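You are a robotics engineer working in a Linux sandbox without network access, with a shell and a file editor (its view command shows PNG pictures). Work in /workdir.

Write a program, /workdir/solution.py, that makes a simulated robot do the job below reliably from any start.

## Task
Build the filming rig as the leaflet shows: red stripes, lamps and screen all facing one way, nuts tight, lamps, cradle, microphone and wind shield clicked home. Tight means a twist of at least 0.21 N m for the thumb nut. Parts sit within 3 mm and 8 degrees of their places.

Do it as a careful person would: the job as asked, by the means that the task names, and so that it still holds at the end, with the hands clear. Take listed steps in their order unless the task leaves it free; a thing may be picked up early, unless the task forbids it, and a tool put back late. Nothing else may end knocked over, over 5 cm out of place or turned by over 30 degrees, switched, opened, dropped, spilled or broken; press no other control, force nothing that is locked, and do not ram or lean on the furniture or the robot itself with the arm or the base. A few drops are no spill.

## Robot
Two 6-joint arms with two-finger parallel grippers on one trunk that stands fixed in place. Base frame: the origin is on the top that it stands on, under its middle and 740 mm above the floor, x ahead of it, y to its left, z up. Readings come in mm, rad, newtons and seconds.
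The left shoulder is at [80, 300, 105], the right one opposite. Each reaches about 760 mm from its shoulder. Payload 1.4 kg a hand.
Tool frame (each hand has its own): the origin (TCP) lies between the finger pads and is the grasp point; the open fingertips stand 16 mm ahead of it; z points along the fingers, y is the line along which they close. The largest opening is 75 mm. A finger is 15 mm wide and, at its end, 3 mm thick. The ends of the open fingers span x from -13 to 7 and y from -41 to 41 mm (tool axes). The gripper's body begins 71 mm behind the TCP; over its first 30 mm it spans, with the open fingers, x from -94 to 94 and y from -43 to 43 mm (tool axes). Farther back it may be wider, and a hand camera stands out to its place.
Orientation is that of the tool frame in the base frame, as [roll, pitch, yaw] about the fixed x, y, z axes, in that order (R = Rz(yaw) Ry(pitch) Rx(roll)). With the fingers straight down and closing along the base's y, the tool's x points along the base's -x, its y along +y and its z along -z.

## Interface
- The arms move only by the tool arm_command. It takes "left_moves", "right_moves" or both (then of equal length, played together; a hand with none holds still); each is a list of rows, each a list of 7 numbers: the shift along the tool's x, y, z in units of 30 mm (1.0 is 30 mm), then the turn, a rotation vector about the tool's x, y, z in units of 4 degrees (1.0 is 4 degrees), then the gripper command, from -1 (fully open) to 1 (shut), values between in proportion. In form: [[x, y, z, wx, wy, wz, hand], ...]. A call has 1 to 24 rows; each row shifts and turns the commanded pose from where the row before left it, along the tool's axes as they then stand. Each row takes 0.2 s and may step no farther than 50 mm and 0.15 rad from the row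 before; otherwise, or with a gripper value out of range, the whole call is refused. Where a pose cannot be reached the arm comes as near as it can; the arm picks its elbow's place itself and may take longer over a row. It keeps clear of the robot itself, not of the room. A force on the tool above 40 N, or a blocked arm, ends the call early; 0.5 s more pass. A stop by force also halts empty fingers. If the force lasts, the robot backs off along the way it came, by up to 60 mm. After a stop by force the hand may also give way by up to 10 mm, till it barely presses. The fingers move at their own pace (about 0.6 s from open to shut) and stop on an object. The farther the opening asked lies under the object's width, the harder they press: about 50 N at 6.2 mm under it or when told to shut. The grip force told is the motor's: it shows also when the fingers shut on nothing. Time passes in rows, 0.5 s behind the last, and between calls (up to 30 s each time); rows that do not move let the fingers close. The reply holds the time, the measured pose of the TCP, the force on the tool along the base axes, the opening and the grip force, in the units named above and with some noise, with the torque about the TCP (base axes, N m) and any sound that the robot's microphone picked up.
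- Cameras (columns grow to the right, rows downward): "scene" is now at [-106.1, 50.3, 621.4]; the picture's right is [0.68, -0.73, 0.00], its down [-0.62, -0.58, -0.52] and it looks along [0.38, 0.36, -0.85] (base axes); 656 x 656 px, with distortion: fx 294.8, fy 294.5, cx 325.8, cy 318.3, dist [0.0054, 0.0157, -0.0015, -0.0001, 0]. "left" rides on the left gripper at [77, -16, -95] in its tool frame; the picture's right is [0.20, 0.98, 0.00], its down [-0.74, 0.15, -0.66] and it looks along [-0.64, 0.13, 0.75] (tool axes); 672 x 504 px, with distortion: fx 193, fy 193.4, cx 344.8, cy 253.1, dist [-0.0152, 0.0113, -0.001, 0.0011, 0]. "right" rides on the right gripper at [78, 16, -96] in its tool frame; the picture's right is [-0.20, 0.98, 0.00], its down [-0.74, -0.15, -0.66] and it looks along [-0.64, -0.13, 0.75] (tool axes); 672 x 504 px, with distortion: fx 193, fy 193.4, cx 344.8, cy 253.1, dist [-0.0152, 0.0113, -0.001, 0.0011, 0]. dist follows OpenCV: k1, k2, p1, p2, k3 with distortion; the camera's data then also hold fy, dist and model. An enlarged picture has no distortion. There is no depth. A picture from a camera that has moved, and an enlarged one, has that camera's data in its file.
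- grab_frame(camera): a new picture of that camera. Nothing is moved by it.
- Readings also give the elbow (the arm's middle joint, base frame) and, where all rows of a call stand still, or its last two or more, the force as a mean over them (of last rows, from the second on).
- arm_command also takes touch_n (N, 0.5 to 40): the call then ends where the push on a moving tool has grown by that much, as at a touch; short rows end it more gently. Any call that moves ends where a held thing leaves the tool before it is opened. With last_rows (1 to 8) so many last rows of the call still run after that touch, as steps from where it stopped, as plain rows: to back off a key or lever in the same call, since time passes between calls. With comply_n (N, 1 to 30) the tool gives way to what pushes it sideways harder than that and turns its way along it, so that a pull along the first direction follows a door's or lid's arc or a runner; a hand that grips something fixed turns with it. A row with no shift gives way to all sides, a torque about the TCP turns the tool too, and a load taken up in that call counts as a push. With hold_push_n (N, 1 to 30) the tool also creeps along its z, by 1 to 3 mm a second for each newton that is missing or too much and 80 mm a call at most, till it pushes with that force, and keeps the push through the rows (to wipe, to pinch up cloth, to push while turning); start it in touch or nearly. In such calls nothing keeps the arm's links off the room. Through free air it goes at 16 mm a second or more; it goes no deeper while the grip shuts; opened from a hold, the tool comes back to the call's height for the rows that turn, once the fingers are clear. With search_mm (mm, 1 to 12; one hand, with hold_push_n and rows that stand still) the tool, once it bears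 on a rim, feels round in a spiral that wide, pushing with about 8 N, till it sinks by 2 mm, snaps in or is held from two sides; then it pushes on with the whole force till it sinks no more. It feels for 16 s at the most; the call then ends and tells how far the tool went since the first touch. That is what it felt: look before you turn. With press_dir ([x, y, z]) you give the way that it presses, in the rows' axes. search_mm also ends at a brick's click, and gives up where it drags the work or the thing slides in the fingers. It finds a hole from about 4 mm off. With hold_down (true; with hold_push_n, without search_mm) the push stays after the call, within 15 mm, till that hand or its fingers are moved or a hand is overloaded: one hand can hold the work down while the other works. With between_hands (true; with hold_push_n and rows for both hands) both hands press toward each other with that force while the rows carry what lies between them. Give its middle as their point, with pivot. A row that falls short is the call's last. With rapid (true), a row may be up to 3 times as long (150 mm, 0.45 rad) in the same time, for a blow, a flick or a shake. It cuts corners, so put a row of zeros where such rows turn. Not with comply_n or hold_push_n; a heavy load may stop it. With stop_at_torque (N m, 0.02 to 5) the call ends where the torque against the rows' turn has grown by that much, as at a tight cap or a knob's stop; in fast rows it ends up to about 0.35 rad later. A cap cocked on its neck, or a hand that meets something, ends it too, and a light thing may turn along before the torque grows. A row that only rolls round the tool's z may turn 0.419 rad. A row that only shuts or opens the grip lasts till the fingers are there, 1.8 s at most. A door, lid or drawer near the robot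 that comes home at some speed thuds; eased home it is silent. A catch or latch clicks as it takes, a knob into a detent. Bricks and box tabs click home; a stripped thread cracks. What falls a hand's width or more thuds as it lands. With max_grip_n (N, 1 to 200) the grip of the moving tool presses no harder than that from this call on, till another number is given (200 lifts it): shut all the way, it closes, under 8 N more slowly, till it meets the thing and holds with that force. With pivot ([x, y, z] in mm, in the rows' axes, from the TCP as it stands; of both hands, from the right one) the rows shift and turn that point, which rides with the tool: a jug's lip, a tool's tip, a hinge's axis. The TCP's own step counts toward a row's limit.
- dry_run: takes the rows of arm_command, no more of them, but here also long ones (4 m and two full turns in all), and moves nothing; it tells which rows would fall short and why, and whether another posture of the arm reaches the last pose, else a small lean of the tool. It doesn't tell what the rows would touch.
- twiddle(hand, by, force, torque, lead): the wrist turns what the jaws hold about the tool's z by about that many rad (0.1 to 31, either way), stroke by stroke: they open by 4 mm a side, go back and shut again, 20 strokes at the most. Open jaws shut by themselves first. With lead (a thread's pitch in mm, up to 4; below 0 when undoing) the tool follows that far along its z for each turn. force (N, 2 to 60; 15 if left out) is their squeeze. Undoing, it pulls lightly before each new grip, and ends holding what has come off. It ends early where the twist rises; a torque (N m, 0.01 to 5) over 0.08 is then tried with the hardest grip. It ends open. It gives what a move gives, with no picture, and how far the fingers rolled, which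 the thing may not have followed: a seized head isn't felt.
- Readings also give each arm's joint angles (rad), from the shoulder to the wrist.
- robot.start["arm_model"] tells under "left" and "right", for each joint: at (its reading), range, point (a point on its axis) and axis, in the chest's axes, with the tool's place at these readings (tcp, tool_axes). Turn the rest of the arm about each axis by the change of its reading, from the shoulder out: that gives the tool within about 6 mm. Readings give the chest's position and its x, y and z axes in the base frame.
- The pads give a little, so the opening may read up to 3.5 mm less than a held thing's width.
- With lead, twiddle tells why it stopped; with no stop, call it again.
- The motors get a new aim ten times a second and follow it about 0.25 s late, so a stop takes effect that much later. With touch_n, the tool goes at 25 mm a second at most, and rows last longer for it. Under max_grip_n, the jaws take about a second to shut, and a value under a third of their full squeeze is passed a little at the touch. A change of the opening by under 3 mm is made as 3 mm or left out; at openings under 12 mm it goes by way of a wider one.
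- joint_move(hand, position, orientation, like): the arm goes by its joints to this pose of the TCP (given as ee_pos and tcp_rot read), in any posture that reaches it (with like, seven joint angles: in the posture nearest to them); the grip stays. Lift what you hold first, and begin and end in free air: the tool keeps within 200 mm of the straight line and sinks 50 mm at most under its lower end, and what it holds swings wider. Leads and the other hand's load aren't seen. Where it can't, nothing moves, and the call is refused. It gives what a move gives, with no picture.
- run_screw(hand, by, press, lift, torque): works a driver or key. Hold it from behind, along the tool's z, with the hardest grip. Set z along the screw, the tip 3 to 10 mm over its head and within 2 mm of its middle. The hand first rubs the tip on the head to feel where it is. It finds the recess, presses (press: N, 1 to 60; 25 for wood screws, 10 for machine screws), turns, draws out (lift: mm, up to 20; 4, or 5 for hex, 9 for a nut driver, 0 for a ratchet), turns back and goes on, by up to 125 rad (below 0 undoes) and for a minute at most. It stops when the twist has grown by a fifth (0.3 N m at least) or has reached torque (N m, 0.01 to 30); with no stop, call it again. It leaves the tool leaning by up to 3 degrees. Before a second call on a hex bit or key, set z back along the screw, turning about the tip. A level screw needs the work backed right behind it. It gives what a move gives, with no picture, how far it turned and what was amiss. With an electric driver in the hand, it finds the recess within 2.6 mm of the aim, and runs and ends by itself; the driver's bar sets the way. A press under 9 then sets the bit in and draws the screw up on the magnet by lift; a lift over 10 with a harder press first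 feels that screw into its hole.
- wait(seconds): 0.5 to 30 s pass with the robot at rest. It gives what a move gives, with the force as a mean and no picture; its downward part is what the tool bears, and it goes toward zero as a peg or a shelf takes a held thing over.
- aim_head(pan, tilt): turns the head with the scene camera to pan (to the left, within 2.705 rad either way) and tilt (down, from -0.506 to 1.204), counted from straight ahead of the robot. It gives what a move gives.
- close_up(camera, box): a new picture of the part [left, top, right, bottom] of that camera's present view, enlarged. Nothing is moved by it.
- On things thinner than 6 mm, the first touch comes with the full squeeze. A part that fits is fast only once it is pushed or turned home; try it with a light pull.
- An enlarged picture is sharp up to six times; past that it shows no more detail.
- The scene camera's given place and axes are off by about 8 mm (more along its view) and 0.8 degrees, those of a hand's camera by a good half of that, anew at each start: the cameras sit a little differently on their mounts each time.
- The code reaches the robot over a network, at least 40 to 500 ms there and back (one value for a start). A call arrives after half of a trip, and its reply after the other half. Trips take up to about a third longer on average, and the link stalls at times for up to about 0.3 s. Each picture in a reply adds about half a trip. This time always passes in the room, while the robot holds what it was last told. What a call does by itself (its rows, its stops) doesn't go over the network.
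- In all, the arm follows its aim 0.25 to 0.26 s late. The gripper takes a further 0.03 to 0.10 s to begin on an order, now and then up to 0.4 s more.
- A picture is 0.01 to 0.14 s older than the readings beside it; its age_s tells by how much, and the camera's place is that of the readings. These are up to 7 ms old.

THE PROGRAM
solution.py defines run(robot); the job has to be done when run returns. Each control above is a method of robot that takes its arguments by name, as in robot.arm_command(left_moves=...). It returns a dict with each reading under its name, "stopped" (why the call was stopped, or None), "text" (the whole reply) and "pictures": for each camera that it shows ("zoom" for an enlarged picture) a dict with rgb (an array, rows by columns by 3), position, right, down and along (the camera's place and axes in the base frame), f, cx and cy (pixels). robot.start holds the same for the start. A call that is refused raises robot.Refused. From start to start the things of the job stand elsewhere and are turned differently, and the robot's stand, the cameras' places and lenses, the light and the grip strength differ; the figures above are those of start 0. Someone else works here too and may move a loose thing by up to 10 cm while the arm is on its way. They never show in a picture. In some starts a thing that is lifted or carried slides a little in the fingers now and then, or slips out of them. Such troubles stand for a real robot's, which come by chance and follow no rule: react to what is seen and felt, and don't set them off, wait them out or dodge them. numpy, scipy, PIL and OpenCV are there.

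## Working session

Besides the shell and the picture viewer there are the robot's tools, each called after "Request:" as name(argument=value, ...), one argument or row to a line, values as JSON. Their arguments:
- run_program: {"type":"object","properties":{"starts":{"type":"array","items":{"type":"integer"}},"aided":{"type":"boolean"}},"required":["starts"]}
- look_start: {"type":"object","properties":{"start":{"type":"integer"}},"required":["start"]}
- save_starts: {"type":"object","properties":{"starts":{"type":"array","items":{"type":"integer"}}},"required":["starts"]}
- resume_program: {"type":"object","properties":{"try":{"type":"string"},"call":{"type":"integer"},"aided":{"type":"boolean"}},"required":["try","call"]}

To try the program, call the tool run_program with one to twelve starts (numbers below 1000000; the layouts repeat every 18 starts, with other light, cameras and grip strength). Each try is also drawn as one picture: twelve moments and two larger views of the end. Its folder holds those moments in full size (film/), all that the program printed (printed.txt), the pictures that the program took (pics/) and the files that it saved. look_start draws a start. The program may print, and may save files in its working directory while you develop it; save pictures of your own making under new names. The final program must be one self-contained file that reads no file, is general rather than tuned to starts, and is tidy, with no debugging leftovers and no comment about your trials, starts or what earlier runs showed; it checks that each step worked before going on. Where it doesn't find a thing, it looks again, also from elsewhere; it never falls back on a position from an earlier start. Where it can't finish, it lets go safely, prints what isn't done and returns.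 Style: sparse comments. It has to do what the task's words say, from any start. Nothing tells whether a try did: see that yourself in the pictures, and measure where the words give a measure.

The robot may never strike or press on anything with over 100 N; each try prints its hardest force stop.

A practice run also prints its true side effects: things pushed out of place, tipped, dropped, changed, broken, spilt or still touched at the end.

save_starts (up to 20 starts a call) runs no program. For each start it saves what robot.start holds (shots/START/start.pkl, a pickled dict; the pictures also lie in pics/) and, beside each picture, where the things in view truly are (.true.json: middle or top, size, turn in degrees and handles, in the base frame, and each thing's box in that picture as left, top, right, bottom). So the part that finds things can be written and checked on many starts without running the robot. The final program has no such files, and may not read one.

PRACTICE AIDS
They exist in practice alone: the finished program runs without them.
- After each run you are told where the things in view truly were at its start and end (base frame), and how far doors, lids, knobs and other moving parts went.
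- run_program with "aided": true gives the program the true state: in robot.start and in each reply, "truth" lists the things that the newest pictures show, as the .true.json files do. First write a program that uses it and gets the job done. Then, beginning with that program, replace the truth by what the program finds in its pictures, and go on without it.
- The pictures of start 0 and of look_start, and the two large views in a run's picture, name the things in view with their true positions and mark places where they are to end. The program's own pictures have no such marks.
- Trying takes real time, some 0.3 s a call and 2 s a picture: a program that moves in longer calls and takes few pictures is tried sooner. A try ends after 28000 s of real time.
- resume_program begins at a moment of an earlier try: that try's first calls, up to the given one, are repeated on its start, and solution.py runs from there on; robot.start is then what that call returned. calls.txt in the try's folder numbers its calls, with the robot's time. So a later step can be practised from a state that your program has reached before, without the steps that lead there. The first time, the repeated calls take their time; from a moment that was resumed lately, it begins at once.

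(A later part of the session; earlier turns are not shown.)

```bash
cd /workdir; cat src/55_motion.py src/60_eye.py
```

```text
class Trouble(Exception):
    """A step that did not work."""


def tool_pose(point, heading, tilt):
    """Fingers down, leaning by tilt toward the heading; the camera is on the side behind."""
    return frame(point, rot(EZ * heading * DEG) @ rot(-EY * tilt * DEG) @ np.diag([-1.0, 1, -1]))


def cloud(bodies, T):
    """Points on the skin of some bodies, in the frame T."""
    return np.vstack([apply(inv(T) @ b.pose, b.shape.skin) for b in bodies])


class Obstacles:
    def __init__(self, bodies, T=frame()):
        self.items = []
        for b in bodies:
            corners = apply(inv(T), b.corners)
            self.items.append((inv(b.pose) @ T, b.shape, corners.min(0), corners.max(0)))

    def gap(self, points, most=20.0, table=True):
        """The least distance of some points from these bodies and the table."""
        lo, hi = points.min(0), points.max(0)
        most = min(most, lo[2]) if table else most
        for T, shape, low, high in self.items:
            reach = max(most, 0)
            if (lo < high + reach).all() and (hi > low - reach).all():
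                near = ((points > low - reach) & (points < high + reach)).all(1)
                most = min(most, shape.distance(apply(T, points[near]), reach))
        return most


class Arm(Limb):
    """Moves a tool to true poses, as far as the arm's errors are known.

    The joints are springs, so the arm presses by aiming its joints past a target posture.
    """
    STIFFNESS = np.array([80.0, 80, 80, 10, 10, 10])

    def __init__(self, robot, world, side):
        super().__init__(world, Chain(robot.start, side), side)
        self.robot, self.hand, self.width, self.grasp, self.heard = robot, -1.0, 0, None, ""
        self.take(robot.start)
        self.rest()
        self.home = tool_pose(self.chain.foot + (350, 0, 150), 0, 10)

    @property
    def pose(self):
        return self.tool.pose

    @property
    def holds(self):
        return self.squeeze > 1.5 and self.gap > 0.4 * self.width > 0

    def bearing(self, point):
        return np.arctan2(*(point - self.chain.foot)[1::-1]) / DEG

    def rest(self):
        """Takes it that the command is where the tool is."""
        self.aim, self.target, self.trim, self.lead = self.read, self.q, np.zeros(6), np.zeros(6)

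    def take(self, reply):
        self.reply, self.read, self.gap = reply, pose_in(reply, self.side), reply[self.side + "_finger_gap"]
        self.squeeze = reply[self.side + "_grasp_force"]
        self.heard += str(reply.get("heard", ""))
        self.update(self.read)
        self.open_to(self.gap)

    def play(self, postures, **options):
        rows = []
        for T in self.chain.forward(np.reshape(postures, (-1, 6)))[0]:
            T = twisted(T, self.trim, T[:3, 3])
            start, twist = self.aim, between(self.aim, T)
            n = int(max(norm(twist[:3]) / 48, norm(twist[3:]) / 0.145)) + 1
            for k in range(n):
                step = inv(self.aim) @ twisted(start, twist * (k + 1) / n, start[:3, 3])
                rows.append([float(v) for v in (*step[:3, 3] / 30, *rotvec(step[:3, :3]) / (4 * DEG), self.hand)])
                self.aim = self.aim @ step
            self.aim = T
        for i in range(0, len(rows), 24):
            try:
                self.take(self.robot.arm_command(**{self.side + "_moves": rows[i:i + 24]}, **options))
                reason = "it has slipped out" if self.width and not self.holds else self.reply["stopped"]
            except self.robot.Refused as refusal:
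                reason = f"refused: {refusal}"
            if reason:
                self.rest()
                self.sync()
                raise Trouble(reason)

    def sync(self):
        """Sets the robot's command to the aim anew, since rows only count from the command."""
        angles = Rotation.from_matrix(self.aim[:3, :3]).as_euler("xyz")
        with suppress(self.robot.Refused):
            self.take(self.robot.joint_move(hand=self.side, position=self.aim[:3, 3].tolist(), orientation=angles.tolist(),
                                            like=list(self.reply[self.side + "_joint angles"])))

    def aim_fingers(self, gap):
        self.hand = float(np.clip(1 - gap / 37.5, -1, 1))

    def grip(self, gap, width=0, force=200):
        """Sets the opening; a width is that of a part to be held."""
        self.aim_fingers(gap)
        self.width = 0
        with suppress(Trouble):
            self.play(self.target + self.lead, max_grip_n=force)
        self.width, self.trim = width, np.zeros(6)

    def twist(self, axis, point):
        """The torque in N m that the joints' springs bring to bear about an axis; friction takes some."""
        turned = twisted(self.tool_at(self.target), np.r_[0, 0, 0, axis * DEG], point)
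        way = (self.joints_for(turned, self.target)[0] - self.target) / DEG
        return self.STIFFNESS * (self.target + self.lead - self.q) @ way

    def follow(self, poses, push=0.0, at=None, **options):
        """Goes through poses close to each other, and ends pressing down at a point with a force."""
        q = self.joints_for(poses, self.target)
        if not np.isfinite(q).all():
            raise Trouble("a pose is out of reach")
        T, points, axes = self.chain.forward(q[-1] + self.bend(q[-1]))
        torque = (np.cross((T[:3, 3] if at is None else at) - points, -EZ * push / 1000) * axes).sum(1)
        lead = torque / self.STIFFNESS
        steps = max(len(q), int(np.abs(lead - self.lead).max() / (2 * DEG)) + 1)
        q = q[np.minimum(np.arange(steps), len(q) - 1)] + np.linspace(self.lead, lead, steps + 1)[1:]
        self.target, self.lead = q[-1] - lead, lead
        self.play(q, **options)

    def move(self, goal, step=10.0, **options):
        start = self.tool_at(self.target)
        twist = between(start, goal)
        n = int(max(norm(twist[:3]) / step, norm(twist[3:]) / (step * 0.006))) + 1
        self.follow([twisted(start, twist * (k + 1) / n, start[:3, 3]) for k in range(n)], **options)

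    def learn(self, most=14.0):
        """Makes up, from the next move on, for what sag and friction have left of a free move."""
        miss = between(self.read, self.chain.forward(self.target)[0])
        if norm(miss[:3]) > most:
            raise Trouble("something is in the hand's way")
        self.trim = self.trim + 0.7 * miss

    def settle(self, goal, within=0.6, tries=3):
        for _ in range(tries):
            self.move(goal)
            self.learn()
            if norm(between(self.pose, goal)[:3]) < within:
                break

    def travel(self, goal, wary=False):
        """Goes by the joints to a pose, around all that is known to stand in the way."""
        end = self.joints_for(goal)[0]
        if self.chain.room(end) < 0:
            raise Trouble("a pose is out of reach")
        path = (wary or self.side == "right") and self.route(self.q, end, 35) or self.route(self.q, end, 14)
        if not path:
            raise Trouble("there is no clear way for the arm")
        legs = [[]]
        for a, b in pairwise(path):
            n = int(1.5 * self.length(a, b) / 36) + 2
            if len(legs[-1]) + n > 24:
                legs.append([])
            t = np.arange(1, n + 1) / n
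            legs[-1] += list(a + np.outer(t * t * (3 - 2 * t), b - a))
        self.sync()
        self.target, self.lead = end, np.zeros(6)
        for leg in filter(len, legs):
            self.play(leg)
        self.learn(25)

    def rise(self, by):
        goal = shifted(self.pose, by * EZ)
        self.move(self.leaned(goal, goal[:3, 3]), step=6)

    def draw_back(self, by):
        self.move(self.pose @ frame(-by * EZ), step=6)

    def leaned(self, pose, pivot, axis=None, room=1.5):
        """The pose, leaned outward about a point as far as the wrist needs to reach it."""
        outward = np.cross(pose[:3, 3] - self.chain.foot, EZ)
        axis = unit(outward if axis is None else axis * (axis @ outward))
        poses = [twisted(pose, np.r_[0, 0, 0, axis * lean * DEG], pivot) for lean in np.r_[0:6:0.5, 6:25]]
        rooms = self.chain.room(self.joints_for(poses))
        return poses[np.argmax(rooms >= min(room, rooms.max()))]

    @cache
    def opened(self, gap):
        """The bare hand at an opening, in the tool's frame: points on its skin, and its solids."""
        hand = [self.tool, self.camera, *self.fingers]
        self.open_to(min(75, gap))
        points, solids = cloud(hand, self.pose), Obstacles(hand, self.pose)
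        self.open_to(self.gap)
        return points, solids

    def surroundings(self):
        """Points on the hand and its load, in the tool's frame, and all else that is known."""
        carried = self.world.family(self.tool)
        return cloud(carried, self.pose), Obstacles([b for b in self.world.known() if b not in carried])

    def clearance(self, pose):
        points, room = self.surroundings()
        return room.gap(apply(pose, points))

    def length(self, a, b):
        """How far the tool goes between two postures, with a turn of one radian as 260 mm."""
        T = self.chain.forward(np.linspace(a, b, 9))[0]
        turns = norm(rotvec(T[1:, :3, :3] @ T[:-1, :3, :3].swapaxes(1, 2)), axis=1)
        return 8 * max(norm(np.diff(T[:, :3, 3], axis=0), axis=1).max(), 260 * turns.max())

    def above(self, q):
        """Ways up or back from a posture, each a list of postures; the tool leans out where it must."""
        T = self.tool_at(q)
        out = unit((T[:3, 3] - self.chain.foot) * (1, 1, 0))
        backs = self.joints_for([T @ frame(-back * EZ) for back in (60, 120)], q)
        backs = [[b] for b in backs[self.chain.room(backs) > 1]]
        ways = [[]]
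        for rise in (20, 50, 90, 140, 200):
            poses = [twisted(T, np.r_[rise * EZ + away * out, np.cross(out, EZ) * lean * DEG], T[:3, 3])
                     for away, lean in ((0, 0), (0, 8), (15, 8), (0, 16), (25, 16), (10, 25), (50, 25), (30, 35), (80, 35), (80, 50))]
            found = self.joints_for(poses, q)
            found = found[(self.chain.room(found) > 1) & (self.chain.self_gap(found) > 4)]
            if len(found):
                ways += [way + [found[0]] for way in ways[:3]]
        return ways + backs + [back + way for back in backs for way in ways[1:] if len(way) == 1][-3:]

    def route(self, start, end, margin):
        points, room = self.surroundings()
        ends = self.tool_at(np.array([start, end]))
        tight = np.array([room.gap(apply(T, points), margin + 6) for T in ends]) - 2.5

        @cache
        def slack(a, b):
            q = np.linspace(a, b, int(self.length(a, b) / 10) + 2)
            least = min(0, self.chain.self_gap(q).min() - min(2, self.chain.self_gap(np.array([start, end])).min()))
            for T in self.tool_at(q):
                away = norm(ends[:, :3, 3] - T[:3, 3], axis=1)
                least = min(least, room.gap(apply(T, points), margin) - min(margin, *(tight + 0.12 * away)))
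                if least < -6:
                    break
            return least

        paths = [[start, *up, *down[::-1], end] for up in self.above(start) for down in self.above(end)]
        paths.sort(key=lambda path: norm(np.diff(path, axis=0) * (1, 1, 1, 0.6, 0.4, 0.2), axis=1).sum() + 0.05 * len(path))
        best = -6, None
        for path in paths:
            least = 0
            for a, b in sorted(pairwise(map(tuple, path)), key=lambda leg: norm(np.subtract(*leg))):
                least = min(least, slack(a, b))
                if least <= best[0]:
                    break
            if least > best[0]:
                best = least, path
            if least == 0:
                break
        return best[1]


SIGNS = {
    "base": (12, range(-180, 180, 6), [("grey", (-66, 54), both(126)), ("red", (59, 67), both(124))]),
    **dict.fromkeys(("lamp tray", "phone tray"), (20, range(-90, 90, 6), [("wood", both(81), both(91))])),
    "bar": (14, range(-90, 90, 2), [("red", (13, 18), both(153))]),
    "remote": (18, range(-90, 90, 15), [("grey", both(4), both(4, -11)), ("grey", both(4), both(4, 11))]),
    "nut": (11, [0], [("brass", both(11), both(11))]),
    "shield": (18, [0], [("yellow", both(13), both(13))]),
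}
TABLE, CELL = np.array([(-60, -360), (660, 1060)]), 2.0


class Eye:
    """Looks with a hand's camera and tells the world what it sees."""

    def __init__(self, arm):
        self.arm, self.world, self.camera = arm, arm.world, arm.camera
        first = arm.robot.start["pictures"][arm.side]
        self.white = self.table_colour(View(first, self.camera, 1))
        self.lens = View(first, self.camera, self.white)
        self.fit(self.lens, arm.fingers, 0.35)

    def table_colour(self, view):
        grid = np.mgrid[140:390:5, -300:300:5, 0:1].reshape(3, -1).T + self.arm.chain.foot
        uv, depth = view.project(grid)
        rgb = view.rgb[tuple(uv[view.inside(uv) & (depth > 0)].astype(int).T[::-1])]
        level = rgb.min(1)
        return np.median(rgb[level > np.percentile(level, 55)], axis=0)

    def picture(self, points=None):
        """A new picture, enlarged to hold these points if any are given."""
        robot, side, size = self.arm.robot, self.arm.side, self.lens.size
        if points is None:
            picture = robot.grab_frame(camera=side)["pictures"][side]
        else:
            uv = self.lens.project(points)[0].clip(0, size)
            half = size * np.clip((np.ptp(uv, axis=0) / size).max() / 2 + 0.02, 1 / 10, 0.5)
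            middle = ((uv.min(0) + uv.max(0)) / 2).clip(half, size - half)
            picture = robot.close_up(camera=side, box=[int(v) for v in np.r_[middle - half, middle + half]])["pictures"]["zoom"]
        self.arm.read = pose_of(picture) @ inv(self.arm.chain.mount)
        self.arm.update(self.arm.read)
        return View(picture, self.camera, self.white)

    def fit(self, view, bodies, least=0.5, doubts=()):
        """Fits bodies; a fit under `least` is not taken in.

        Each doubt, a share and a function that loosens the state, is tried as well while the fit is under that share.
        """
        world = self.world
        first = world.save()
        best = world.fit(view, bodies), world.save()
        for enough, loosen in doubts:
            if not best[0] > enough:
                world.restore(first)
                loosen()
                share = world.fit(view, bodies)
                if share > np.nan_to_num(best[0]) + 0.06:
                    best = share, world.save()
        world.restore(best[1] if best[0] >= least else first)
        return best[0]

    def agreement(self, view, body):
        """How much of one body's outline shows where it is thought to be, 0 to 1."""
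        e = Edges(view, [body], [b for b in self.world.known() if b is not self.camera])
        if len(e.uv) < 12:
            return np.nan
        scale = view.f[0] / e.depth
        e.measure(3 + scale)
        vote = np.bincount(e.edge)[e.edge] ** -0.5
        return float(e.match(0 * scale, np.maximum(1.3, 0.6 * scale))[1] @ vote / vote.sum())

    def in_plain_view(self, view, body):
        uv, depth = view.project(apply(body.pose, body.shape.skin))
        others = [b for b in self.world.known() if b not in self.world.family(body) and b is not self.camera]
        free = self.uncovered(view, others)[tuple(uv.clip(0, view.size - 1).astype(int).T[::-1])]
        return np.mean((free > 0) & (depth > 25) & (depth < 350)) > 0.5

    def uncovered(self, view, bodies):
        """Where the picture is valid and shows none of these bodies."""
        mask = view.valid.copy()
        for b in bodies:
            for _, corners in b.shape.solids:
                uv, depth = view.project(apply(b.pose, corners))
                if (depth > 5).sum() > 2:
                    hull = cv2.convexHull(uv[depth > 5].clip(-3000, 3000).astype(np.int32))
                    cv2.fillConvexPoly(mask, hull, 0)
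        return cv2.erode(mask, np.ones((5, 5), np.uint8))

    def sightings(self, view, sign, others):
        """The likeliest (score, x, y, yaw) of a pattern of paints, on a top view of the table."""
        height, yaws, patches = sign
        x, y = np.meshgrid(*(np.arange(lo, hi, CELL) for lo, hi in TABLE.T))
        uv, depth = view.project(np.dstack([x, y, 0 * x + height]))
        uv = np.where(depth[..., None] > 30, uv, -9).astype(np.float32)
        eye = view.pose[:3, 3]
        seen = cv2.remap(self.uncovered(view, others), uv, None, cv2.INTER_NEAREST, borderValue=0)
        seen = np.float32(seen * (np.hypot(x - eye[0], y - eye[1]) < 1.7 * eye[2]))
        if not seen.any():
            return []
        rgb = cv2.remap(view.rgb, uv, None, cv2.INTER_LINEAR)
        layers = np.float32(np.dstack([seen] + [paint_match(rgb, paint) * seen for paint, _, _ in patches]))
        left, top, w, h = cv2.boundingRect(np.uint8(seen))
        middle, n = np.array([left + w / 2, top + h / 2]), int(np.hypot(w, h) / 2)
        pad = int(max(np.abs([xs, ys]).max() for _, xs, ys in patches) / CELL) + 16
        found = []
        for yaw in yaws:
            R = rot(EZ * yaw * DEG)[:2, :2]
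            turned = cv2.warpAffine(layers, np.c_[R, middle - R @ (n + pad, n + pad)], (2 * (n + pad),) * 2,
                                    flags=cv2.INTER_LINEAR | cv2.WARP_INVERSE_MAP)
            sums = cv2.integral(turned, sdepth=cv2.CV_32F)

            def total(xs, ys, grow, layer):
                (x0, x1), (y0, y1) = np.rint((np.array([xs, ys]) + (-grow, grow)) / CELL + 0.5).astype(int) + pad
                parts = [sums[j:j + 2 * n:2, i:i + 2 * n:2, [0, layer]] for j in (y0, y1) for i in (x0, x1)]
                return parts[0] - parts[1] - parts[2] + parts[3], (x1 - x0) * (y1 - y0)

            score = 1
            for k, (_, xs, ys) in enumerate(patches):
                gap = 4 + 0.04 * min(np.ptp(xs), np.ptp(ys))
                (inner, area), (near, near_area), (far, far_area) = (total(xs, ys, i * gap, k + 1) for i in range(3))
                ring, ring_area = far - near, far_area - near_area
                on = inner[..., 1] / np.maximum(inner[..., 0], 0.7 * area)
                off = ring[..., 1] / np.maximum(ring[..., 0], 1)
                score = score * (on - 1.6 * off).clip(0) ** (1 / len(patches)) * (ring[..., 0] > 0.4 * ring_area)
            score = np.float32(score)
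            for i, j in np.argwhere((score > 0.2) & (score == cv2.dilate(score, np.ones((9, 9)))))[:50]:
                found.append((score[i, j], *TABLE[0] + CELL * (middle + R @ (2 * j - n, 2 * i - n)), yaw))
        apart = []
        for sighting in sorted(found, reverse=True):
            at = np.array(sighting[1:3])
            if np.abs(at - TABLE).min() > 110 and all(norm(at - other[1:3]) > 25 + (pad - 16) * CELL / 2 for other in apart):
                apart.append(sighting)
        return [sighting for sighting in apart[:3] if sighting[0] > 0.55 * apart[0][0]]

    def find(self, view, body):
        """Searches a picture for a thing that stands on the table."""
        world = self.world
        first, group = world.save(), world.family(body)
        others = [b for b in world.known() if b not in group and b is not self.camera]
        best = (0.55 if body.kind in PARTS else 0.48), first
        for _, x, y, yaw in self.sightings(view, SIGNS[body.kind], others):
            turns = (0, 90, 180, 270) if "tray" in body.kind else (0, 180) if body.kind in ("bar", "remote") else (0,)
            for turn in sorted(turns, key=lambda turn: abs(wrap(yaw + turn))):
                world.restore(first)
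                pose = frame((x, y, 0), yaw=yaw + turn)
                if body.kind == "bar" and turn:
                    pose = pose @ frame((-30.4, 0, 0))
                world.put(body, None, pose, (60, 60, 0), (0, 0, 0 if body.kind == "shield" else 20))
                across = np.linalg.svd([pose[:3, 3] - self.camera.pose[:3, 3]])[2][1:]
                rows = world.relative(body, self.camera, pose[:3, 3])
                world.measure(np.vstack([across @ rows[:3], rows[5]]), np.zeros(3), (4, 4, 4 * DEG))
                share = world.fit(view, group)
                if share > best[0] + 0.04:
                    best = share, world.save()
                if best[0] > 0.62:
                    break
        world.restore(best[1])
        return best[1] is not first
```

```bash
cd /workdir; cat src/65_grasp.py src/68_scene.py
```

```text
@dataclass(eq=False)
class Grasp:
    pose: np.ndarray        # the tool's, in the part's frame
    width: float
    cost: float = 0
    drop: float = 0         # how far the part is left to slide home by itself
    final: bool = False     # whether it is meant for setting the part in

    def turned(self, turn):
        return replace(self, pose=frame(yaw=turn) @ self.pose)


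@dataclass(eq=False)
class Part:
    """How a kind of part is held and set in."""
    grasps: list            # those that suit its seat
    pinches: list           # (axis, width, points) of all places where it can be held at all
    entry: float            # height over its seat at which it enters what takes it
    turns: tuple = (0,)     # turns about its axis that change nothing
    clicks: bool = False
    soft: bool = False
    rim: float = 0          # how far a wall beside the entry stands higher

    @cache
    def any_grasps(self):
        return [Grasp(frame(point, np.roll(np.eye(3), axis - 1, 0) @ rot(EY * angle * DEG)) @ frame(-tip * EZ, yaw=flip),
                      width, tip / 6 + norm(np.subtract(point, points[0])) / 60)
                for axis, width, points in self.pinches for point in points
                for angle in ANY_TURN for flip in (0, 180) for tip in (0, 6, 10, 13, 15.2)]


def holds(width, points, headings, tilts, drops=(0,)):
    """Earlier points, small tilts and short drops are preferred."""
    return [Grasp(tool_pose(point, heading, tilt), width, 0.6 * rank + abs(tilt) / 12 + drop / 8, drop, True)
            for rank, point in enumerate(points) for heading in headings for tilt in tilts for drop in drops]


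def spots(xs, ys, zs):
    return list(product(*map(np.atleast_1d, (xs, ys, zs))))


ANY_TURN, FLATS, ALONG, ACROSS = tuple(range(0, 360, 15)), tuple(range(0, 360, 30)), (0, 180), (-90, 90)
PARTS = {
    "remote": Part(holds(29.5, [(0, 0, 19)], ACROSS, (0, 10, -10, 20)),
                   [(0, 29.5, spots(0, (0, 16, -16), 9)), (1, 49.2, spots(0, 0, 9))], 5.5),
    "microphone": Part(holds(21.8, spots(0, 0, (44, 50)), (0,), (0, 10, 20)),
                       [(1, 21.8, spots(0, 0, (35, 20, 50)))], 12, ANY_TURN, clicks=True),
    "shield": Part(holds(34, [(0, 0, 24)], (0,), (0, 10, 20, 30)),
                   [(1, 34, spots(0, 0, (20, 9, 28)))], 23, ANY_TURN, clicks=True, soft=True),
    "tube": Part(holds(21.8, spots(0, 0, (50, 60)), (0,), range(0, 45, 5), (0, 15, 30)),
                 [(1, 21.8, spots(0, 0, (40, 15, 65)))], 110, ANY_TURN),
    "bar": Part(holds(35.6, spots(0, (0, 25, -25, 45, -45, 60, -60), 19), ACROSS, range(-10, 25, 5)),
                [(0, 35.6, spots(0, (0, 45, -45), 7)), (2, 14, spots(0, (30, -30), 7))], 30),
    "nut": Part(holds(29, spots(0, 0, (19, 17)), (0,), range(0, 50, 5), (8,)), [(1, 29, spots(0, 0, 10))], 16.5, FLATS),
    "cradle": Part(holds(59.8, [(-7, 0, 69), (-8, 0, 72)], ALONG, range(-10, 45, 5))
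                   + holds(19.6, [(0, 0, 34)], ACROSS, range(-20, 35, 5)),
                   [(0, 19.6, spots(0, 0, 24)), (1, 19.6, spots(0, 0, 22)), (1, 59.8, spots(-7, 0, 66)),
                    (0, 17.2, spots(0, (40, -40, 62, -62), 42)), (2, 15.5, spots(-5, (45, -45), 44))], 12, clicks=True),
    "lamp": Part(holds(53.6, spots(0, 0, (52, 58, 46, 64)) + [(6, 0, 64)], ALONG, range(-10, 45, 5)),
                 [(1, 53.6, spots((3, -4, 10), 0, (47, 32, 62))), (0, 35.7, spots(-8, 0, (42, 52))),
                  (2, 49.6, spots(0, (18, -18), 47)), (1, 18, spots(0, 0, 17))], 12, clicks=True),
    "battery": Part(holds(35.6, [(-1, 0, 51), (0, 0, 45)], ALONG, range(-10, 55, 5), (0, 4, 11))
                    + holds(11.7, spots(0, 0, (52, 46)), ACROSS, range(-45, 70, 5), (4, 11)),
                    [(1, 35.6, spots(0, 0, (27, 10, 44))), (0, 11.7, spots(0, (0, 9, -9), (27, 10, 44))),
                     (2, 53.9, spots(0, 0, 27))], 28, rim=10),
    "filter": Part(holds(45.6, spots(-2, 0, (55, 48)), ALONG, range(-10, 55, 5), (8, 15))
                   + holds(3.4, spots(0, 0, (57, 50)), ACROSS, range(-45, 70, 5), (8, 15)),
                   [(1, 45.6, spots(0, 0, (31, 12, 50))), (0, 3.4, spots(0, (0, 13, -13), (31, 10, 52))),
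                    (2, 61.9, spots(0, 0, 31))], 46),
    "phone": Part(holds(8.4, spots(0, (0, 20, -20, 45, -45, 58, -58), (56, 42)), ACROSS, range(-45, 80, 5)),
                  [(0, 8.4, spots(0, (0, 30, -30, 56, -56), (54, 17))), (2, 70.6, spots(0, (0, 28, -28), 35.3))], 19, rim=15),
}
MEETINGS = [(340, 0, 180), (320, -60, 200), (380, 60, 160), (300, 20, 240)]


def strain(arm, goals, slack=0):
    """How awkward pairs of tool poses are, each a grasp and the way out of it; inf where out of reach."""
    costs, likely = np.full(len(goals), np.inf), goals[:, 0, 2, 2] < 0.3
    if likely.any():
        q = arm.joints_for(goals[likely]).reshape(-1, 2, 6)
        room, gap = arm.chain.room(q), np.nan_to_num(arm.chain.self_gap(q), nan=-99).min(1)
        fits = (room[:, 0] + slack > 1.5) & (room[:, 1] + slack > -1.5) & (gap + slack > 3)
        room = room.min(1)
        cost = (12 - room).clip(0) / 4 + (2 - room).clip(0) + (20 - gap).clip(0) / 10 + np.abs(q[..., 5]).max(1) ** 2 / 3
        costs[likely] = np.where(fits, cost, np.inf)
    return costs


class Holds:
    """One arm's grasps on a part at one pose, where it is picked up or, with an entry, set in."""

    def __init__(self, arm, body, grasps, pose, entry=None, slack=0):
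        self.arm, self.body, self.grasps, self.pose, self.entry, self.slack = arm, body, grasps, pose, entry, slack
        self.room = Obstacles(arm.world.things(but=body))
        goals = [[shifted(pose @ grasp.pose, rise * EZ) for rise in self.rises(grasp)[::2]] for grasp in grasps]
        self.floor = strain(arm, np.reshape(goals, (-1, 2, 4, 4)), slack) + [grasp.cost / 2 for grasp in grasps]

    def rises(self, grasp):
        return (0, 45, 15) if self.entry is None else (grasp.drop, (grasp.drop + self.entry) / 2, self.entry + 3)

    def cost(self, k):
        grasp = self.grasps[k]
        points = apply(grasp.pose, self.arm.opened(grasp.width + (16 if self.entry is None else 8))[0])
        gap = min(self.room.gap(apply(self.pose, points) + rise * EZ, 8) for rise in self.rises(grasp))
        if self.entry is None:
            gap = min(gap, *(self.body.shape.distance(points + rise * self.pose[2, :3], 8) + 2 for rise in (0, 15)))
        return self.floor[k] + (8 - gap) / 4 + max(0, 3 - gap) if gap + self.slack > 0.8 else np.inf

    def best(self, among):
        """The least cost among some of the grasps, and which one has it."""
        best = np.inf, -1
        for k in sorted(among, key=self.floor.__getitem__):
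            if self.floor[k] >= best[0]:
                break
            best = min(best, (self.cost(k), k))
        return best


def variants(part):
    """A part's grasps in all of its turns, and the indices of each one's turns."""
    grasps = [grasp.turned(turn) for grasp in part.grasps for turn in part.turns]
    return grasps, np.arange(len(grasps)).reshape(len(part.grasps), -1)


def choose_grasp(arm, body, end):
    """The grasp that serves both ends of a part's way best, if there is one."""
    part = PARTS[body.kind]
    grasps, groups = variants(part)
    ends = Holds(arm, body, grasps, body.pose), Holds(arm, body, grasps, end, part.entry)
    floor = sum(holds.floor[groups].min(1) for holds in ends)
    best = np.inf, None
    for group in np.argsort(floor):
        if floor[group] >= best[0]:
            break
        (pick_cost, k), (place_cost, _) = (holds.best(groups[group]) for holds in ends)
        if pick_cost + place_cost < best[0]:
            best = pick_cost + place_cost, grasps[k]
    return best[1]


def unlike(grasps, count, usable):
    """The first usable grasps that differ from each other."""
    found, poses = [], np.zeros((0, 4, 4))
    for grasp in grasps:
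        if len(found) < count and (np.abs((poses - grasp.pose) * (25, 25, 25, 1)).max((1, 2)) > 9).all():
            if grasp := usable(grasp):
                found.append(grasp)
                poses = np.vstack([poses, grasp.pose[None]])
    return found


def stand_off(body, grasp):
    """How far a hand has to draw back from a grasp for its fingertips to clear the part."""
    points = apply(inv(grasp.pose), body.shape.skin)
    return 20 - points[np.abs(points[:, 0]) < 25, 2].min()


class Relay:
    """Plans how a part passes from hand to hand till one of them can set it in."""

    def __init__(self, arms, body, end, margin):
        self.other, self.body, self.part, self.end = dict(zip(arms, arms[::-1])), body, PARTS[body.kind], end
        self.room, self.margin, self.meetings_left = Obstacles(arms[0].world.things(but=body)), margin, 80

    def from_table(self):
        """The arm that is to pick the part up, and its grasp."""
        for hops in (1, 2):
            for arm in reversed(self.other):
                if link := self.link(arm, self.picks(arm), hops):
                    return arm, link[0]
        raise Trouble("there is no way to hold it")

    def from_hand(self, arm, grasp):
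        """The other hand's grasp, and the part's pose where they meet; None if there is no way."""
        if link := self.link(arm, (grasp,), 1) or self.link(arm, (grasp,), 2):
            return link[1:]

    @cache
    def picks(self, arm):
        up = self.body.pose[2, :3]
        grasps = [grasp.turned(turn) for turn in self.part.turns for axis in [up @ rot(EZ * turn * DEG)]
                  for grasp in self.part.any_grasps() if axis @ grasp.pose[:3, 2] < -0.65 and abs(axis @ grasp.pose[:3, 1]) < 0.5]
        grasps = [replace(g, cost=2 * g.cost + 8 * abs(up @ g.pose[:3, 1]) + 5 * (1 + up @ g.pose[:3, 2])) for g in grasps]
        holds = Holds(arm, self.body, grasps, self.body.pose)
        index = {grasps[k]: k for k in np.argsort(holds.floor) if holds.floor[k] < np.inf}
        return tuple(unlike(index, 25, lambda g: (cost := holds.cost(index[g])) < np.inf and replace(g, cost=cost)))

    @cache
    def middles(self, arm):
        grasps = sorted((g for g in self.part.any_grasps() if g.cost < 2.2), key=lambda g: g.cost)
        grasps = unlike(grasps, 250, lambda g: self.slides_off(arm, g) and g)
        return [grasp.turned(turn) for grasp in grasps for turn in self.part.turns if turn in (0, 30, 60, 90, 120, 150)]

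    @cache
    def ends(self, arm):
        grasps, groups = variants(self.part)
        holds = Holds(arm, self.body, grasps, self.end, self.part.entry)
        rated = [replace(grasp, cost=holds.best(group)[0]) for grasp, group in zip(self.part.grasps, groups)]
        return [grasp.turned(turn) for grasp in rated if grasp.cost < np.inf for turn in self.part.turns if turn % 30 == 0]

    @cache
    def link(self, giver, givens, hops):
        """The best grasp to pass on, the one to take the part with, and the part's pose meanwhile."""
        taker = self.other[giver]
        takens = self.ends(taker) if hops == 1 else self.middles(taker) if self.ends(giver) else []
        if not givens or not takens:
            return None
        a, b = (np.array([[*apply(g.pose, (-25, 0, -100)), g.cost] for g in grasps]) for grasps in (givens, takens))
        apart = norm(a[:, None, :3] - b[:, :3], axis=2)
        costs = np.where(apart > 110, a[:, 3:] + 1.5 * b[:, 3] + (190 - apart).clip(0) / 25, np.inf)
        for k in np.argsort(costs, None)[:min(1500, np.isfinite(costs).sum())]:
            given, taken = givens[k // len(b)], takens[k % len(b)]
            if self.get_along(giver, given, taker, taken) and (hops == 1 or self.link(taker, (taken,), 1)):
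                if (pose := self.meeting(giver, given, taker, taken)) is not None:
                    return given, taken, pose

    @cache
    def slides_off(self, arm, grasp):
        points = arm.opened(grasp.width + 16)[0]
        return all(self.body.shape.distance(apply(grasp.pose, points - back * EZ), 3) > 1.5 for back in (0, 15, 30))

    def get_along(self, giver, given, taker, taken):
        """Whether one hand can come and the other one go without touching."""
        if not (self.slides_off(giver, given) and self.slides_off(taker, taken)):
            return False
        points, solids = taker.opened(taken.width + 16)[0], giver.opened(given.width + 12)[1]
        T = inv(given.pose) @ taken.pose
        return all(solids.gap(apply(T, points - coming * EZ) + going * EZ, self.margin, table=False) >= self.margin
                   for coming, going in ((0, 0), (15, 0), (0, 15), (35, 0), (0, 35)))

    def meeting(self, giver, given, taker, taken):
        self.meetings_left -= 1
        if self.meetings_left < 0:
            return None
        poses = self.offers(giver) @ frame(R=given.pose[:3, :3].T) @ frame(-(given.pose[:3, 3] + taken.pose[:3, 3]) / 2)
        costs, hands = np.zeros(len(poses)), [cloud([self.body], self.body.pose)]
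        for arm, grasp in ((taker, taken), (giver, given)):
            way = np.array([grasp.pose, grasp.pose @ frame(-(stand_off(self.body, grasp) + 15) * EZ)])
            left = np.isfinite(costs)
            costs[left] += strain(arm, poses[left, None] @ way, -8)
            hands += [apply(T, arm.opened(grasp.width + 16)[0]) for T in way]
        hands = np.vstack(hands)
        for k in np.argsort(costs)[:min(60, np.isfinite(costs).sum())]:
            if self.room.gap(apply(poses[k], hands), 25) >= 25:
                return poses[k]

    @cache
    def offers(self, arm):
        return np.array([tool_pose(point, arm.bearing(np.array(point)) + swing, tilt) @ frame(yaw=roll)
                         for point in MEETINGS for swing in range(-60, 61, 20) for tilt in range(0, 106, 15)
                         for roll in range(-100, 101, 25)])


LOOKOUTS = [(310, 360, 70), (300, 130, 20), (200, 50, -120), (310, 250, -70), (370, 520, -20), (220, 670, 110),
            (400, 660, 40), (420, 60, -40), (410, 300, 0), (300, -60, -60), (230, 500, 60), (330, 780, 70)]
LEFT_ASIDE = tool_pose((300, 560, 170), 50, 20)


def resting_poses(body):
    """The ways a part can lie or stand on a level top, with its middle over the origin."""
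    poses = []
    for w in ((0, 0, 0), (180, 0, 0), (0, 90, 0), (0, -90, 0), (90, 0, 0), (-90, 0, 0))[:3 if len(PARTS[body.kind].turns) > 1 else 6]:
        R = rot(np.multiply(w, DEG))
        corners = body.shape.corners @ R.T
        size = np.ptp(corners, axis=0)
        if size[2] < 4 * size[:2].min():
            poses.append(frame(-np.r_[(R @ body.shape.middle)[:2], corners[:, 2].min()], R))
    return poses


class Scene:
    """The arms, the things of the job, and the ways to look at them."""

    def __init__(self, robot):
        self.world = world = World()
        self.arms = self.left, self.right = Arm(robot, world, "left"), Arm(robot, world, "right")
        self.eyes, self.right_calibrated = {arm: Eye(arm) for arm in self.arms}, False
        self.base, self.bar, self.remote, self.shield = map(world.add, ("base", "bar", "remote", "shield"))
        self.nuts = [world.add("nut"), world.add("nut")]
        self.trays = lamp_tray, phone_tray = world.add("lamp tray"), world.add("phone tray")

        def slotted(kind, tray, *place):
            body = world.add(kind, tray, frame(place), (0.4, 0.4, 0.1), (0.7, 0.7, len(PARTS[kind].turns) == 1))
            body.homes.append((tray, body.local))
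            return body

        self.lamps = [slotted("lamp", lamp_tray, -50, y, 8) for y in (48, -48)]
        self.batteries = [slotted("battery", lamp_tray, 10, y, 4) for y in (-48, 48)]
        self.filters = [slotted("filter", lamp_tray, 60, y, 4) for y in (-48, 48)]
        self.phone, self.cradle = slotted("phone", phone_tray, -60, 0, 4), slotted("cradle", phone_tray, -5, 0, 8)
        self.tubes = [slotted("tube", phone_tray, 55, y, 4) for y in (0, 62)]
        self.microphone = slotted("microphone", phone_tray, 55, -62, 8)

    def standing(self):
        """The things that stand on the table, the large ones first."""
        things = [b for b in self.world.bodies if b.parent is None and b.kind != "tool"]
        return sorted(things, key=lambda b: -np.ptp(b.shape.corners[:, :2], axis=0).prod())

    def other(self, arm):
        return self.right if arm is self.left else self.left

    def holder(self, body):
        return next((arm for arm in self.arms if body.parent is arm.tool), None)

    def lose(self, body):
        body.astray = body.pose
        self.world.put(body, None, None, 0, 0)

    def make_way(self, arm):
        """Takes the other hand out of the space between the arms."""
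        other, aside = self.other(arm), self.right.home if arm is self.left else LEFT_ASIDE
        if norm(between(other.pose, aside)[:3]) > 80:
            other.travel(aside)

    def look(self, arm, points=None):
        """Takes a picture and follows all that is known in it; a wide one is searched for the rest."""
        world, eye = self.world, self.eyes[arm]
        view = eye.picture(points)
        self.view, self.looker = view, arm
        holder = self.holder(self.shield)
        self.shield.shape = shield_shape(self.shield.local[1, :3], holder.gap + 1) if holder else SHAPES["shield"]
        found = [b for b in self.standing() if b.local is not None]
        for body in sorted(found, key=lambda b: eye.uncovered(view, world.family(b)).sum()):
            self.follow_standing(arm, body)
        for body in world.bodies:
            if body.kind in PARTS and self.holder(body):
                self.follow_held(arm, body)
        for body in self.standing() if points is None else ():
            if (body.local is None or body.misses) and body.astray is None and eye.find(view, body):
                body.misses = 0
                self.doubt_overlaps(body)

    def follow_standing(self, arm, body):
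        world, eye, level = self.world, self.eyes[arm], frame(body.middle)

        def loosen():
            arm.fade(0)
            world.loosen(body, (2, 2, 0), (0, 0, 10 if body.kind == "nut" else 1.5), level)

        if body.kind in PARTS:
            world.loosen(body, (0.6, 0.6, 0), (0, 0, 3 if body.kind == "nut" else 0), level)
        body.share = eye.fit(self.view, world.family(body), doubts=[(0.85, loosen)])
        if body.share > 0.55:
            body.misses = 0
        elif body.share < 0.5 and eye.in_plain_view(self.view, body):
            body.misses += 1

    def follow_held(self, arm, body):
        """A held part may have slid between the pads."""
        world, holder = self.world, self.holder(body)

        def slid(shift, turn, by=0):
            def loosen():
                body.local = frame(R=rot(EY * by * DEG)) @ body.local
                world.loosen(body, (shift, 0.5, shift), (1, turn, 1), holder.pose)
                if arm is not holder:
                    world.loosen(body, 3, 2)
            return loosen

        least = 0.35 if PARTS[body.kind].soft else 0.5
        world.loosen(body, (0.2, 0, 0.2), (0, 0.3, 2 * (body.kind == "nut")), holder.pose)
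        doubts = [(0.85, slid(3, 4)), (least + 0.25, slid(9, 8))] + [(least + 0.1, slid(9, 8, by)) for by in (-20, 20, -40, 40)]
        body.share = self.eyes[arm].fit(self.view, [body], least, doubts)
        body.misses = body.misses + 1 if body.share < least else 0

    def doubt_overlaps(self, body):
        room = Obstacles(self.world.family(body))
        for other in self.standing():
            if other is not body and other.local is not None and room.gap(cloud([other], frame()), table=False) < -3:
                other.misses += 1

    def close_look(self, arm, body, down=0):
        corners = np.vstack([body.corners, body.corners - down * EZ])
        self.look(arm, np.vstack([corners + 14 * way for way in (EX, -EX, EY, -EY)]))

    def sees(self, arm, body, shift=1, turn=5):
        """Whether the last picture bears out a body's pose, or one within some doubt of it."""
        eye = self.eyes[arm]
        if eye.agreement(self.view, body) < 0.72:
            eye.fit(self.view, [body], doubts=[(1, lambda: self.world.loosen(body, shift, turn))])
        return not eye.agreement(self.view, body) < (0.45 if PARTS[body.kind].soft else 0.58)

    def look_from_above(self, arm, x, y, heading):
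        """Brings the camera over a place, heading about one way, and looks."""
        poses, costs = [], []
        for turn in range(-90, 91, 30):
            for height in (205, 235, 265):
                at = np.r_[x, y, height] - apply(frame(yaw=heading + turn), (50, 0, 0))
                out = unit((at - arm.chain.foot) * (1, 1, 0))
                for lean in range(0, 55, 5):
                    poses.append(twisted(tool_pose(at, heading + turn, 0), np.r_[0, 0, 0, np.cross(out, EZ) * lean * DEG], at))
                    costs.append(abs(turn) / 3 + lean + height / 10)
        q = arm.joints_for(poses)
        costs = np.where((arm.chain.room(q) > 3) & (arm.chain.self_gap(q) > 10), costs, np.inf)
        self.make_way(arm)
        for k in np.argsort(costs):
            if costs[k] < np.inf and arm.clearance(poses[k]) >= 20:
                arm.travel(poses[k])
                self.look(arm)
                return True

    def look_at(self, arm, body):
        self.look_from_above(arm, *body.middle[:2], arm.bearing(body.middle))

    def locate(self, body):
        """Searches for a thing that is not found yet, or was not seen where it had been."""
        if body.local is not None and not body.misses:
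            return
        last = body.astray if body.local is None else body.pose
        places = list(LOOKOUTS)
        if last is not None:
            places.sort(key=lambda place: norm(place[:2] - last[:2, 3]))
            places.insert(0, (*last[:2, 3], self.left.bearing(last[:3, 3])))
        for place in places if body.astray is None else ():
            self.look_from_above(self.left, *place)
            if body.local is not None and not body.misses:
                return
        if body.kind not in PARTS or not self.search(body, frame(LOOKOUTS[0][:2] + (0,)) if last is None else last):
            raise Trouble(f"the {body.kind} is not to be found")

    def search(self, body, last):
        return False

    def survey(self):
        for place in LOOKOUTS[:6]:
            self.look_from_above(self.left, *place)
        for body in self.standing():
            self.locate(body)

    def calibrate_right(self):
        """Lets the right hand look at what the left one has found, to learn its own errors."""
        if not self.right_calibrated:
            for thing in (self.trays[0], self.base):
                self.look_at(self.right, thing)
            self.right_calibrated = True

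    def free_spot(self, arm, body):
        """A place on the table, well within reach, with room round it."""
        room = Obstacles(self.world.things(but=body))
        places = np.mgrid[150:420:15, -400:700:15, 10:11].reshape(3, -1).T
        reach = norm(places - arm.chain.foot, axis=1)
        places = places[(reach > 260) & (reach < 390)]
        costs = [norm(at - body.pose[:3, 3]) / 10 - room.gap(at + np.outer((0, 40, 80), EZ), 70, table=False) for at in places]
        return frame(places[np.argmin(costs)] * (1, 1, 0))
```

```bash
cd /workdir; cat dev.py; cat ed.py
```

```text
"""Dev harness: logs replies, draws fits, compares with truth."""
import sys,os,pickle,time,traceback
sys.path.insert(0,'/workdir')
import core
from core import *
np.set_printoptions(precision=2,suppress=True,linewidth=190)
class Proxy:
    def __init__(s,robot): s._r=robot; s.start=robot.start; s.Refused=robot.Refused; s.n=0; s.log=[]; s.truth={}; s.npic=0; s.times={}; s.note(robot.start)
    def note(s,r):
        if r.get('truth'): s.last_truth=r['truth']
    def __getattr__(s,k):
        if k.startswith('_'): raise AttributeError(k)
        f=getattr(s._r,k)
        def call(**kw):
            s.n+=1; t=time.time(); r=f(**kw); s.note(r); s.times[k]=s.times.get(k,np.zeros(2))+(1,time.time()-t)
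            if r.get('pictures'): s.npic+=1
            s.log.append((k,kw,r))
            if r.get('stopped') : print(f'   [{s.n}] STOP',r['stopped'])
            for key in r:
                if 'sound' in key or 'heard' in key: print(f'   [{s.n}] SOUND',key,r[key])
            return r
        return call
class Replay:
    class Refused(Exception): pass
    def __init__(s,path): s.start,s.rec=pickle.load(open(path,'rb')); s.i=0
    def __getattr__(s,k):
        if k.startswith('_'): raise AttributeError(k)
        def call(**kw):
            if s.i>=len(s.rec): raise SystemExit('end of log')
            kk,_,r=s.rec[s.i]; s.i+=1
            if kk!=k: raise SystemExit(f'diverged at {s.i}: {k} vs {kk}')
            return r
        return call
def overlay(world,view,bodies,s=1):
    im=(255*np.clip(view.rgb*0.8,0,1)**(1/1.4)).astype('u1')
    if s!=1: im=cv2.resize(im,None,fx=s,fy=s,interpolation=cv2.INTER_CUBIC)
    bl=[b for b in world.known() if b is not view.camera]
    if bodies:
        e=Edges(view,bodies,bl,most=4000)
        if len(e.uv):
            e.measure(np.full(len(e.uv),4.)); ag=e.match(np.zeros(len(e.uv)),np.maximum(1.0,0.4*view.f[0]/e.depth))[1]
            for (u,v),a in zip((e.uv+.5)*s-.5,ag):
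                cv2.circle(im,(int(u*16),int(v*16)),11,(0,255,0) if a>.3 else (255,0,255),-1,cv2.LINE_AA,4)
    return im
STATE={'view':None,'R':None,'world':None,'out':'.','verbose':True}
def flush():
    v=STATE['view']
    if v is not None:
        w=STATE['world']
        im=overlay(w,v,[b for b in w.known() if b.kind not in('camera','tool')])
        cv2.imwrite(f"{STATE['out']}/ov{v.n:04d}.jpg",im[:,:,::-1],[1,90]); STATE['view']=None
def hook(R):
    STATE['R']=R
    if getattr(core,'_hooked',0): return
    core._hooked=1
    pic=Eye.picture
    def picture(s,*a,**k):
        flush(); v=pic(s,*a,**k); v.n=STATE['R'].n; STATE['view']=v; STATE['world']=s.world; return v
    Eye.picture=picture
    take=Arm.take
    def take2(s,r): flush(); take(s,r)
    Arm.take=take2
    play=Arm.play
    def play2(s,*a,**k):
        try: play(s,*a,**k)
        finally:
            seat=STATE.get('seat'); who='/'.join(f.name for f in traceback.extract_stack()[-4:-1])
            held=seat is not None and seat.body.parent is s.tool and norm(seat.offset())<130
            print(f'  [{STATE["R"].n}] t{s.reply["time_s"]:.0f} {who} at',s.pose[:3,3].round(),'F',np.round(s.reply[s.side+'_force']),'gap',s.gap,s.squeeze,*(('OFF',seat.offset().round(1),(between(seat.pose,seat.body.pose)[3:]/DEG).round(1)) if held else ()),*extra(s.reply))
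    Arm.play=play2
    fit=Eye.fit
    def fit2(s,view,bodies,*a,**k):
        b=bodies[0]; rel=inv(view.pose)@b.pose; t=time.time(); r=fit(s,view,bodies,*a,**k)
        d=between(b.pose,view.pose@rel)
        seat=STATE.get('seat')
        if r==r and (STATE['verbose']>1 or r<.45 or seat is not None and b in (seat.body.root,seat.body,seat.parent.root)): print(f'   [{getattr(view,"n",0)}] fit {b.kind}+{len(bodies)-1} {r:.2f} moved {-d[:3].round(1)} {norm(d[3:])/DEG:.1f}deg {time.time()-t:.1f}s')
        return r
    Eye.fit=fit2
    agreement=Eye.agreement
    def agreement2(s,view,body):
        r=agreement(s,view,body); print(f'   [{getattr(view,"n",0)}] agreement {body.kind} {r:.2f}'); return r
    Eye.agreement=agreement2
    twist=Arm.twist
    def twist2(s,*a):
        r=twist(s,*a); print(f'      twist {r:.2f} torque',s.reply[s.side+'_torque']); return r
    Arm.twist=twist2
    find=Eye.find
    def find2(s,view,body,*a,**k):
        t=time.time(); r=find(s,view,body,*a,**k)
        if r or STATE['verbose']>1: print(f'   [{getattr(view,"n",0)}] find {body.kind} {r}',body.pose[:3,3].round() if r else '',round(yaw_of(body.pose)) if r else '',f'{time.time()-t:.1f}s')
        return r
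    Eye.find=find2
def save(R,name='log.pkl'):
    flush(); pickle.dump((R.start,R.log),open(name,'wb'))
def report(B):
    for l in B.world.limbs: print('errors',l.errors[0]/DEG,l.errors[1]/DEG,l.errors[3]*[1,1,1,57,57,57],l.camera.local[:3,3])
    T=inv(B.base.pose) if B.base.local is not None else np.eye(4)
    for b in B.standing(): print('  ',b.kind,None if b.local is None else ((T@b.pose)[:3,3].round(1),float(round(yaw_of(T@b.pose),1))))
def quiet():
    STATE['stdout']=sys.stdout; sys.stdout=open('dev.txt','w',buffering=1)
def loud(*a):
    print(*a)
    if STATE.get('stdout') is not None: print(*a,file=STATE['stdout'])
class Pk(pickle.Pickler):
    def persistent_id(s,o):
        if isinstance(o,Proxy): return 'robot'
        if isinstance(o,Shape):
            for k,v in SHAPES.items():
                if v is o: return k
def checkpoint(B,tag):
    flush(); R=STATE['R']
    with open(f'ck{R.n:04d}.pkl','wb') as f: Pk(f).dump(B)
    print(f'== [{R.n}] t={max(a.reply["time_s"] for a in B.world.limbs):.0f} {tag}')
def restore(R,run,n):
    import glob
    u=pickle.Unpickler(open(glob.glob(f'/workdir/runs/{run}*')[0]+f'/ck{n:04d}.pkl','rb')) if False else None
    class U(pickle.Unpickler):
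        def persistent_load(s,k): return R if k=='robot' else SHAPES[k]
    R.n=n
    return U(open(glob.glob(f'/workdir/runs/{run}*')[0]+f'/ck{n:04d}.pkl','rb')).load()
def extra(r): return [l for l in r['text'].split('\n') if l and not l.startswith(('left_','right_','chest','head','time','left joints','right joints','truth'))]
def st(a,tag=''):
    print(f'  [{STATE["R"].n}] t{a.reply["time_s"]:.0f} {tag} read',a.read[:3,3].round(1),'lead',between(a.read,a.aim)[:3].round(1),'F',a.reply[a.side+'_force'],'gap',a.gap,*extra(a.reply))
def rel(body,seat):
    d=between(seat,body.pose); return d[:3].round(2),(d[3:]/DEG).round(1)
def offline(run,n):
    """Builder from checkpoint n with a replay of the later calls."""
    import glob
    d=glob.glob(f'/workdir/runs/{run}*')[0]; rp=Replay(d+'/log.pkl'); R=Proxy(rp)
    first=int(open(d+'/first.txt').read()) if os.path.exists(d+'/first.txt') else 0
    os.makedirs('/tmp/ov',exist_ok=True); STATE['out']='/tmp/ov'; hook(R)
    B=restore(R,run,n); rp.i=n-first
    return B,R
def feed(B,R,upto,look=None):
    """Feeds logged replies to the world without planning; look(view) is called for each picture."""
    rp=R._r
    while R.n<upto and rp.i<len(rp.rec):
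        k,kw,r=rp.rec[rp.i]; a=B.right if ('right_moves' in kw or kw.get('camera')=='right' or kw.get('hand')=='right') else B.left
        if k in('grab_frame','close_up'):
            (look or B.look)(a,None if k=='grab_frame' else np.zeros((1,3)))
        else: a.take(getattr(R,k)(**kw))
def sub(path,a,b,n=1):
    path=path if '/' in path or path.endswith('.py') else __import__('glob').glob(f'/workdir/src/{path}_*.py')[0]
    s=open(path).read(); assert s.count(a)>=1,(path,a); open(path,'w').write(s.replace(a,b,n))
```

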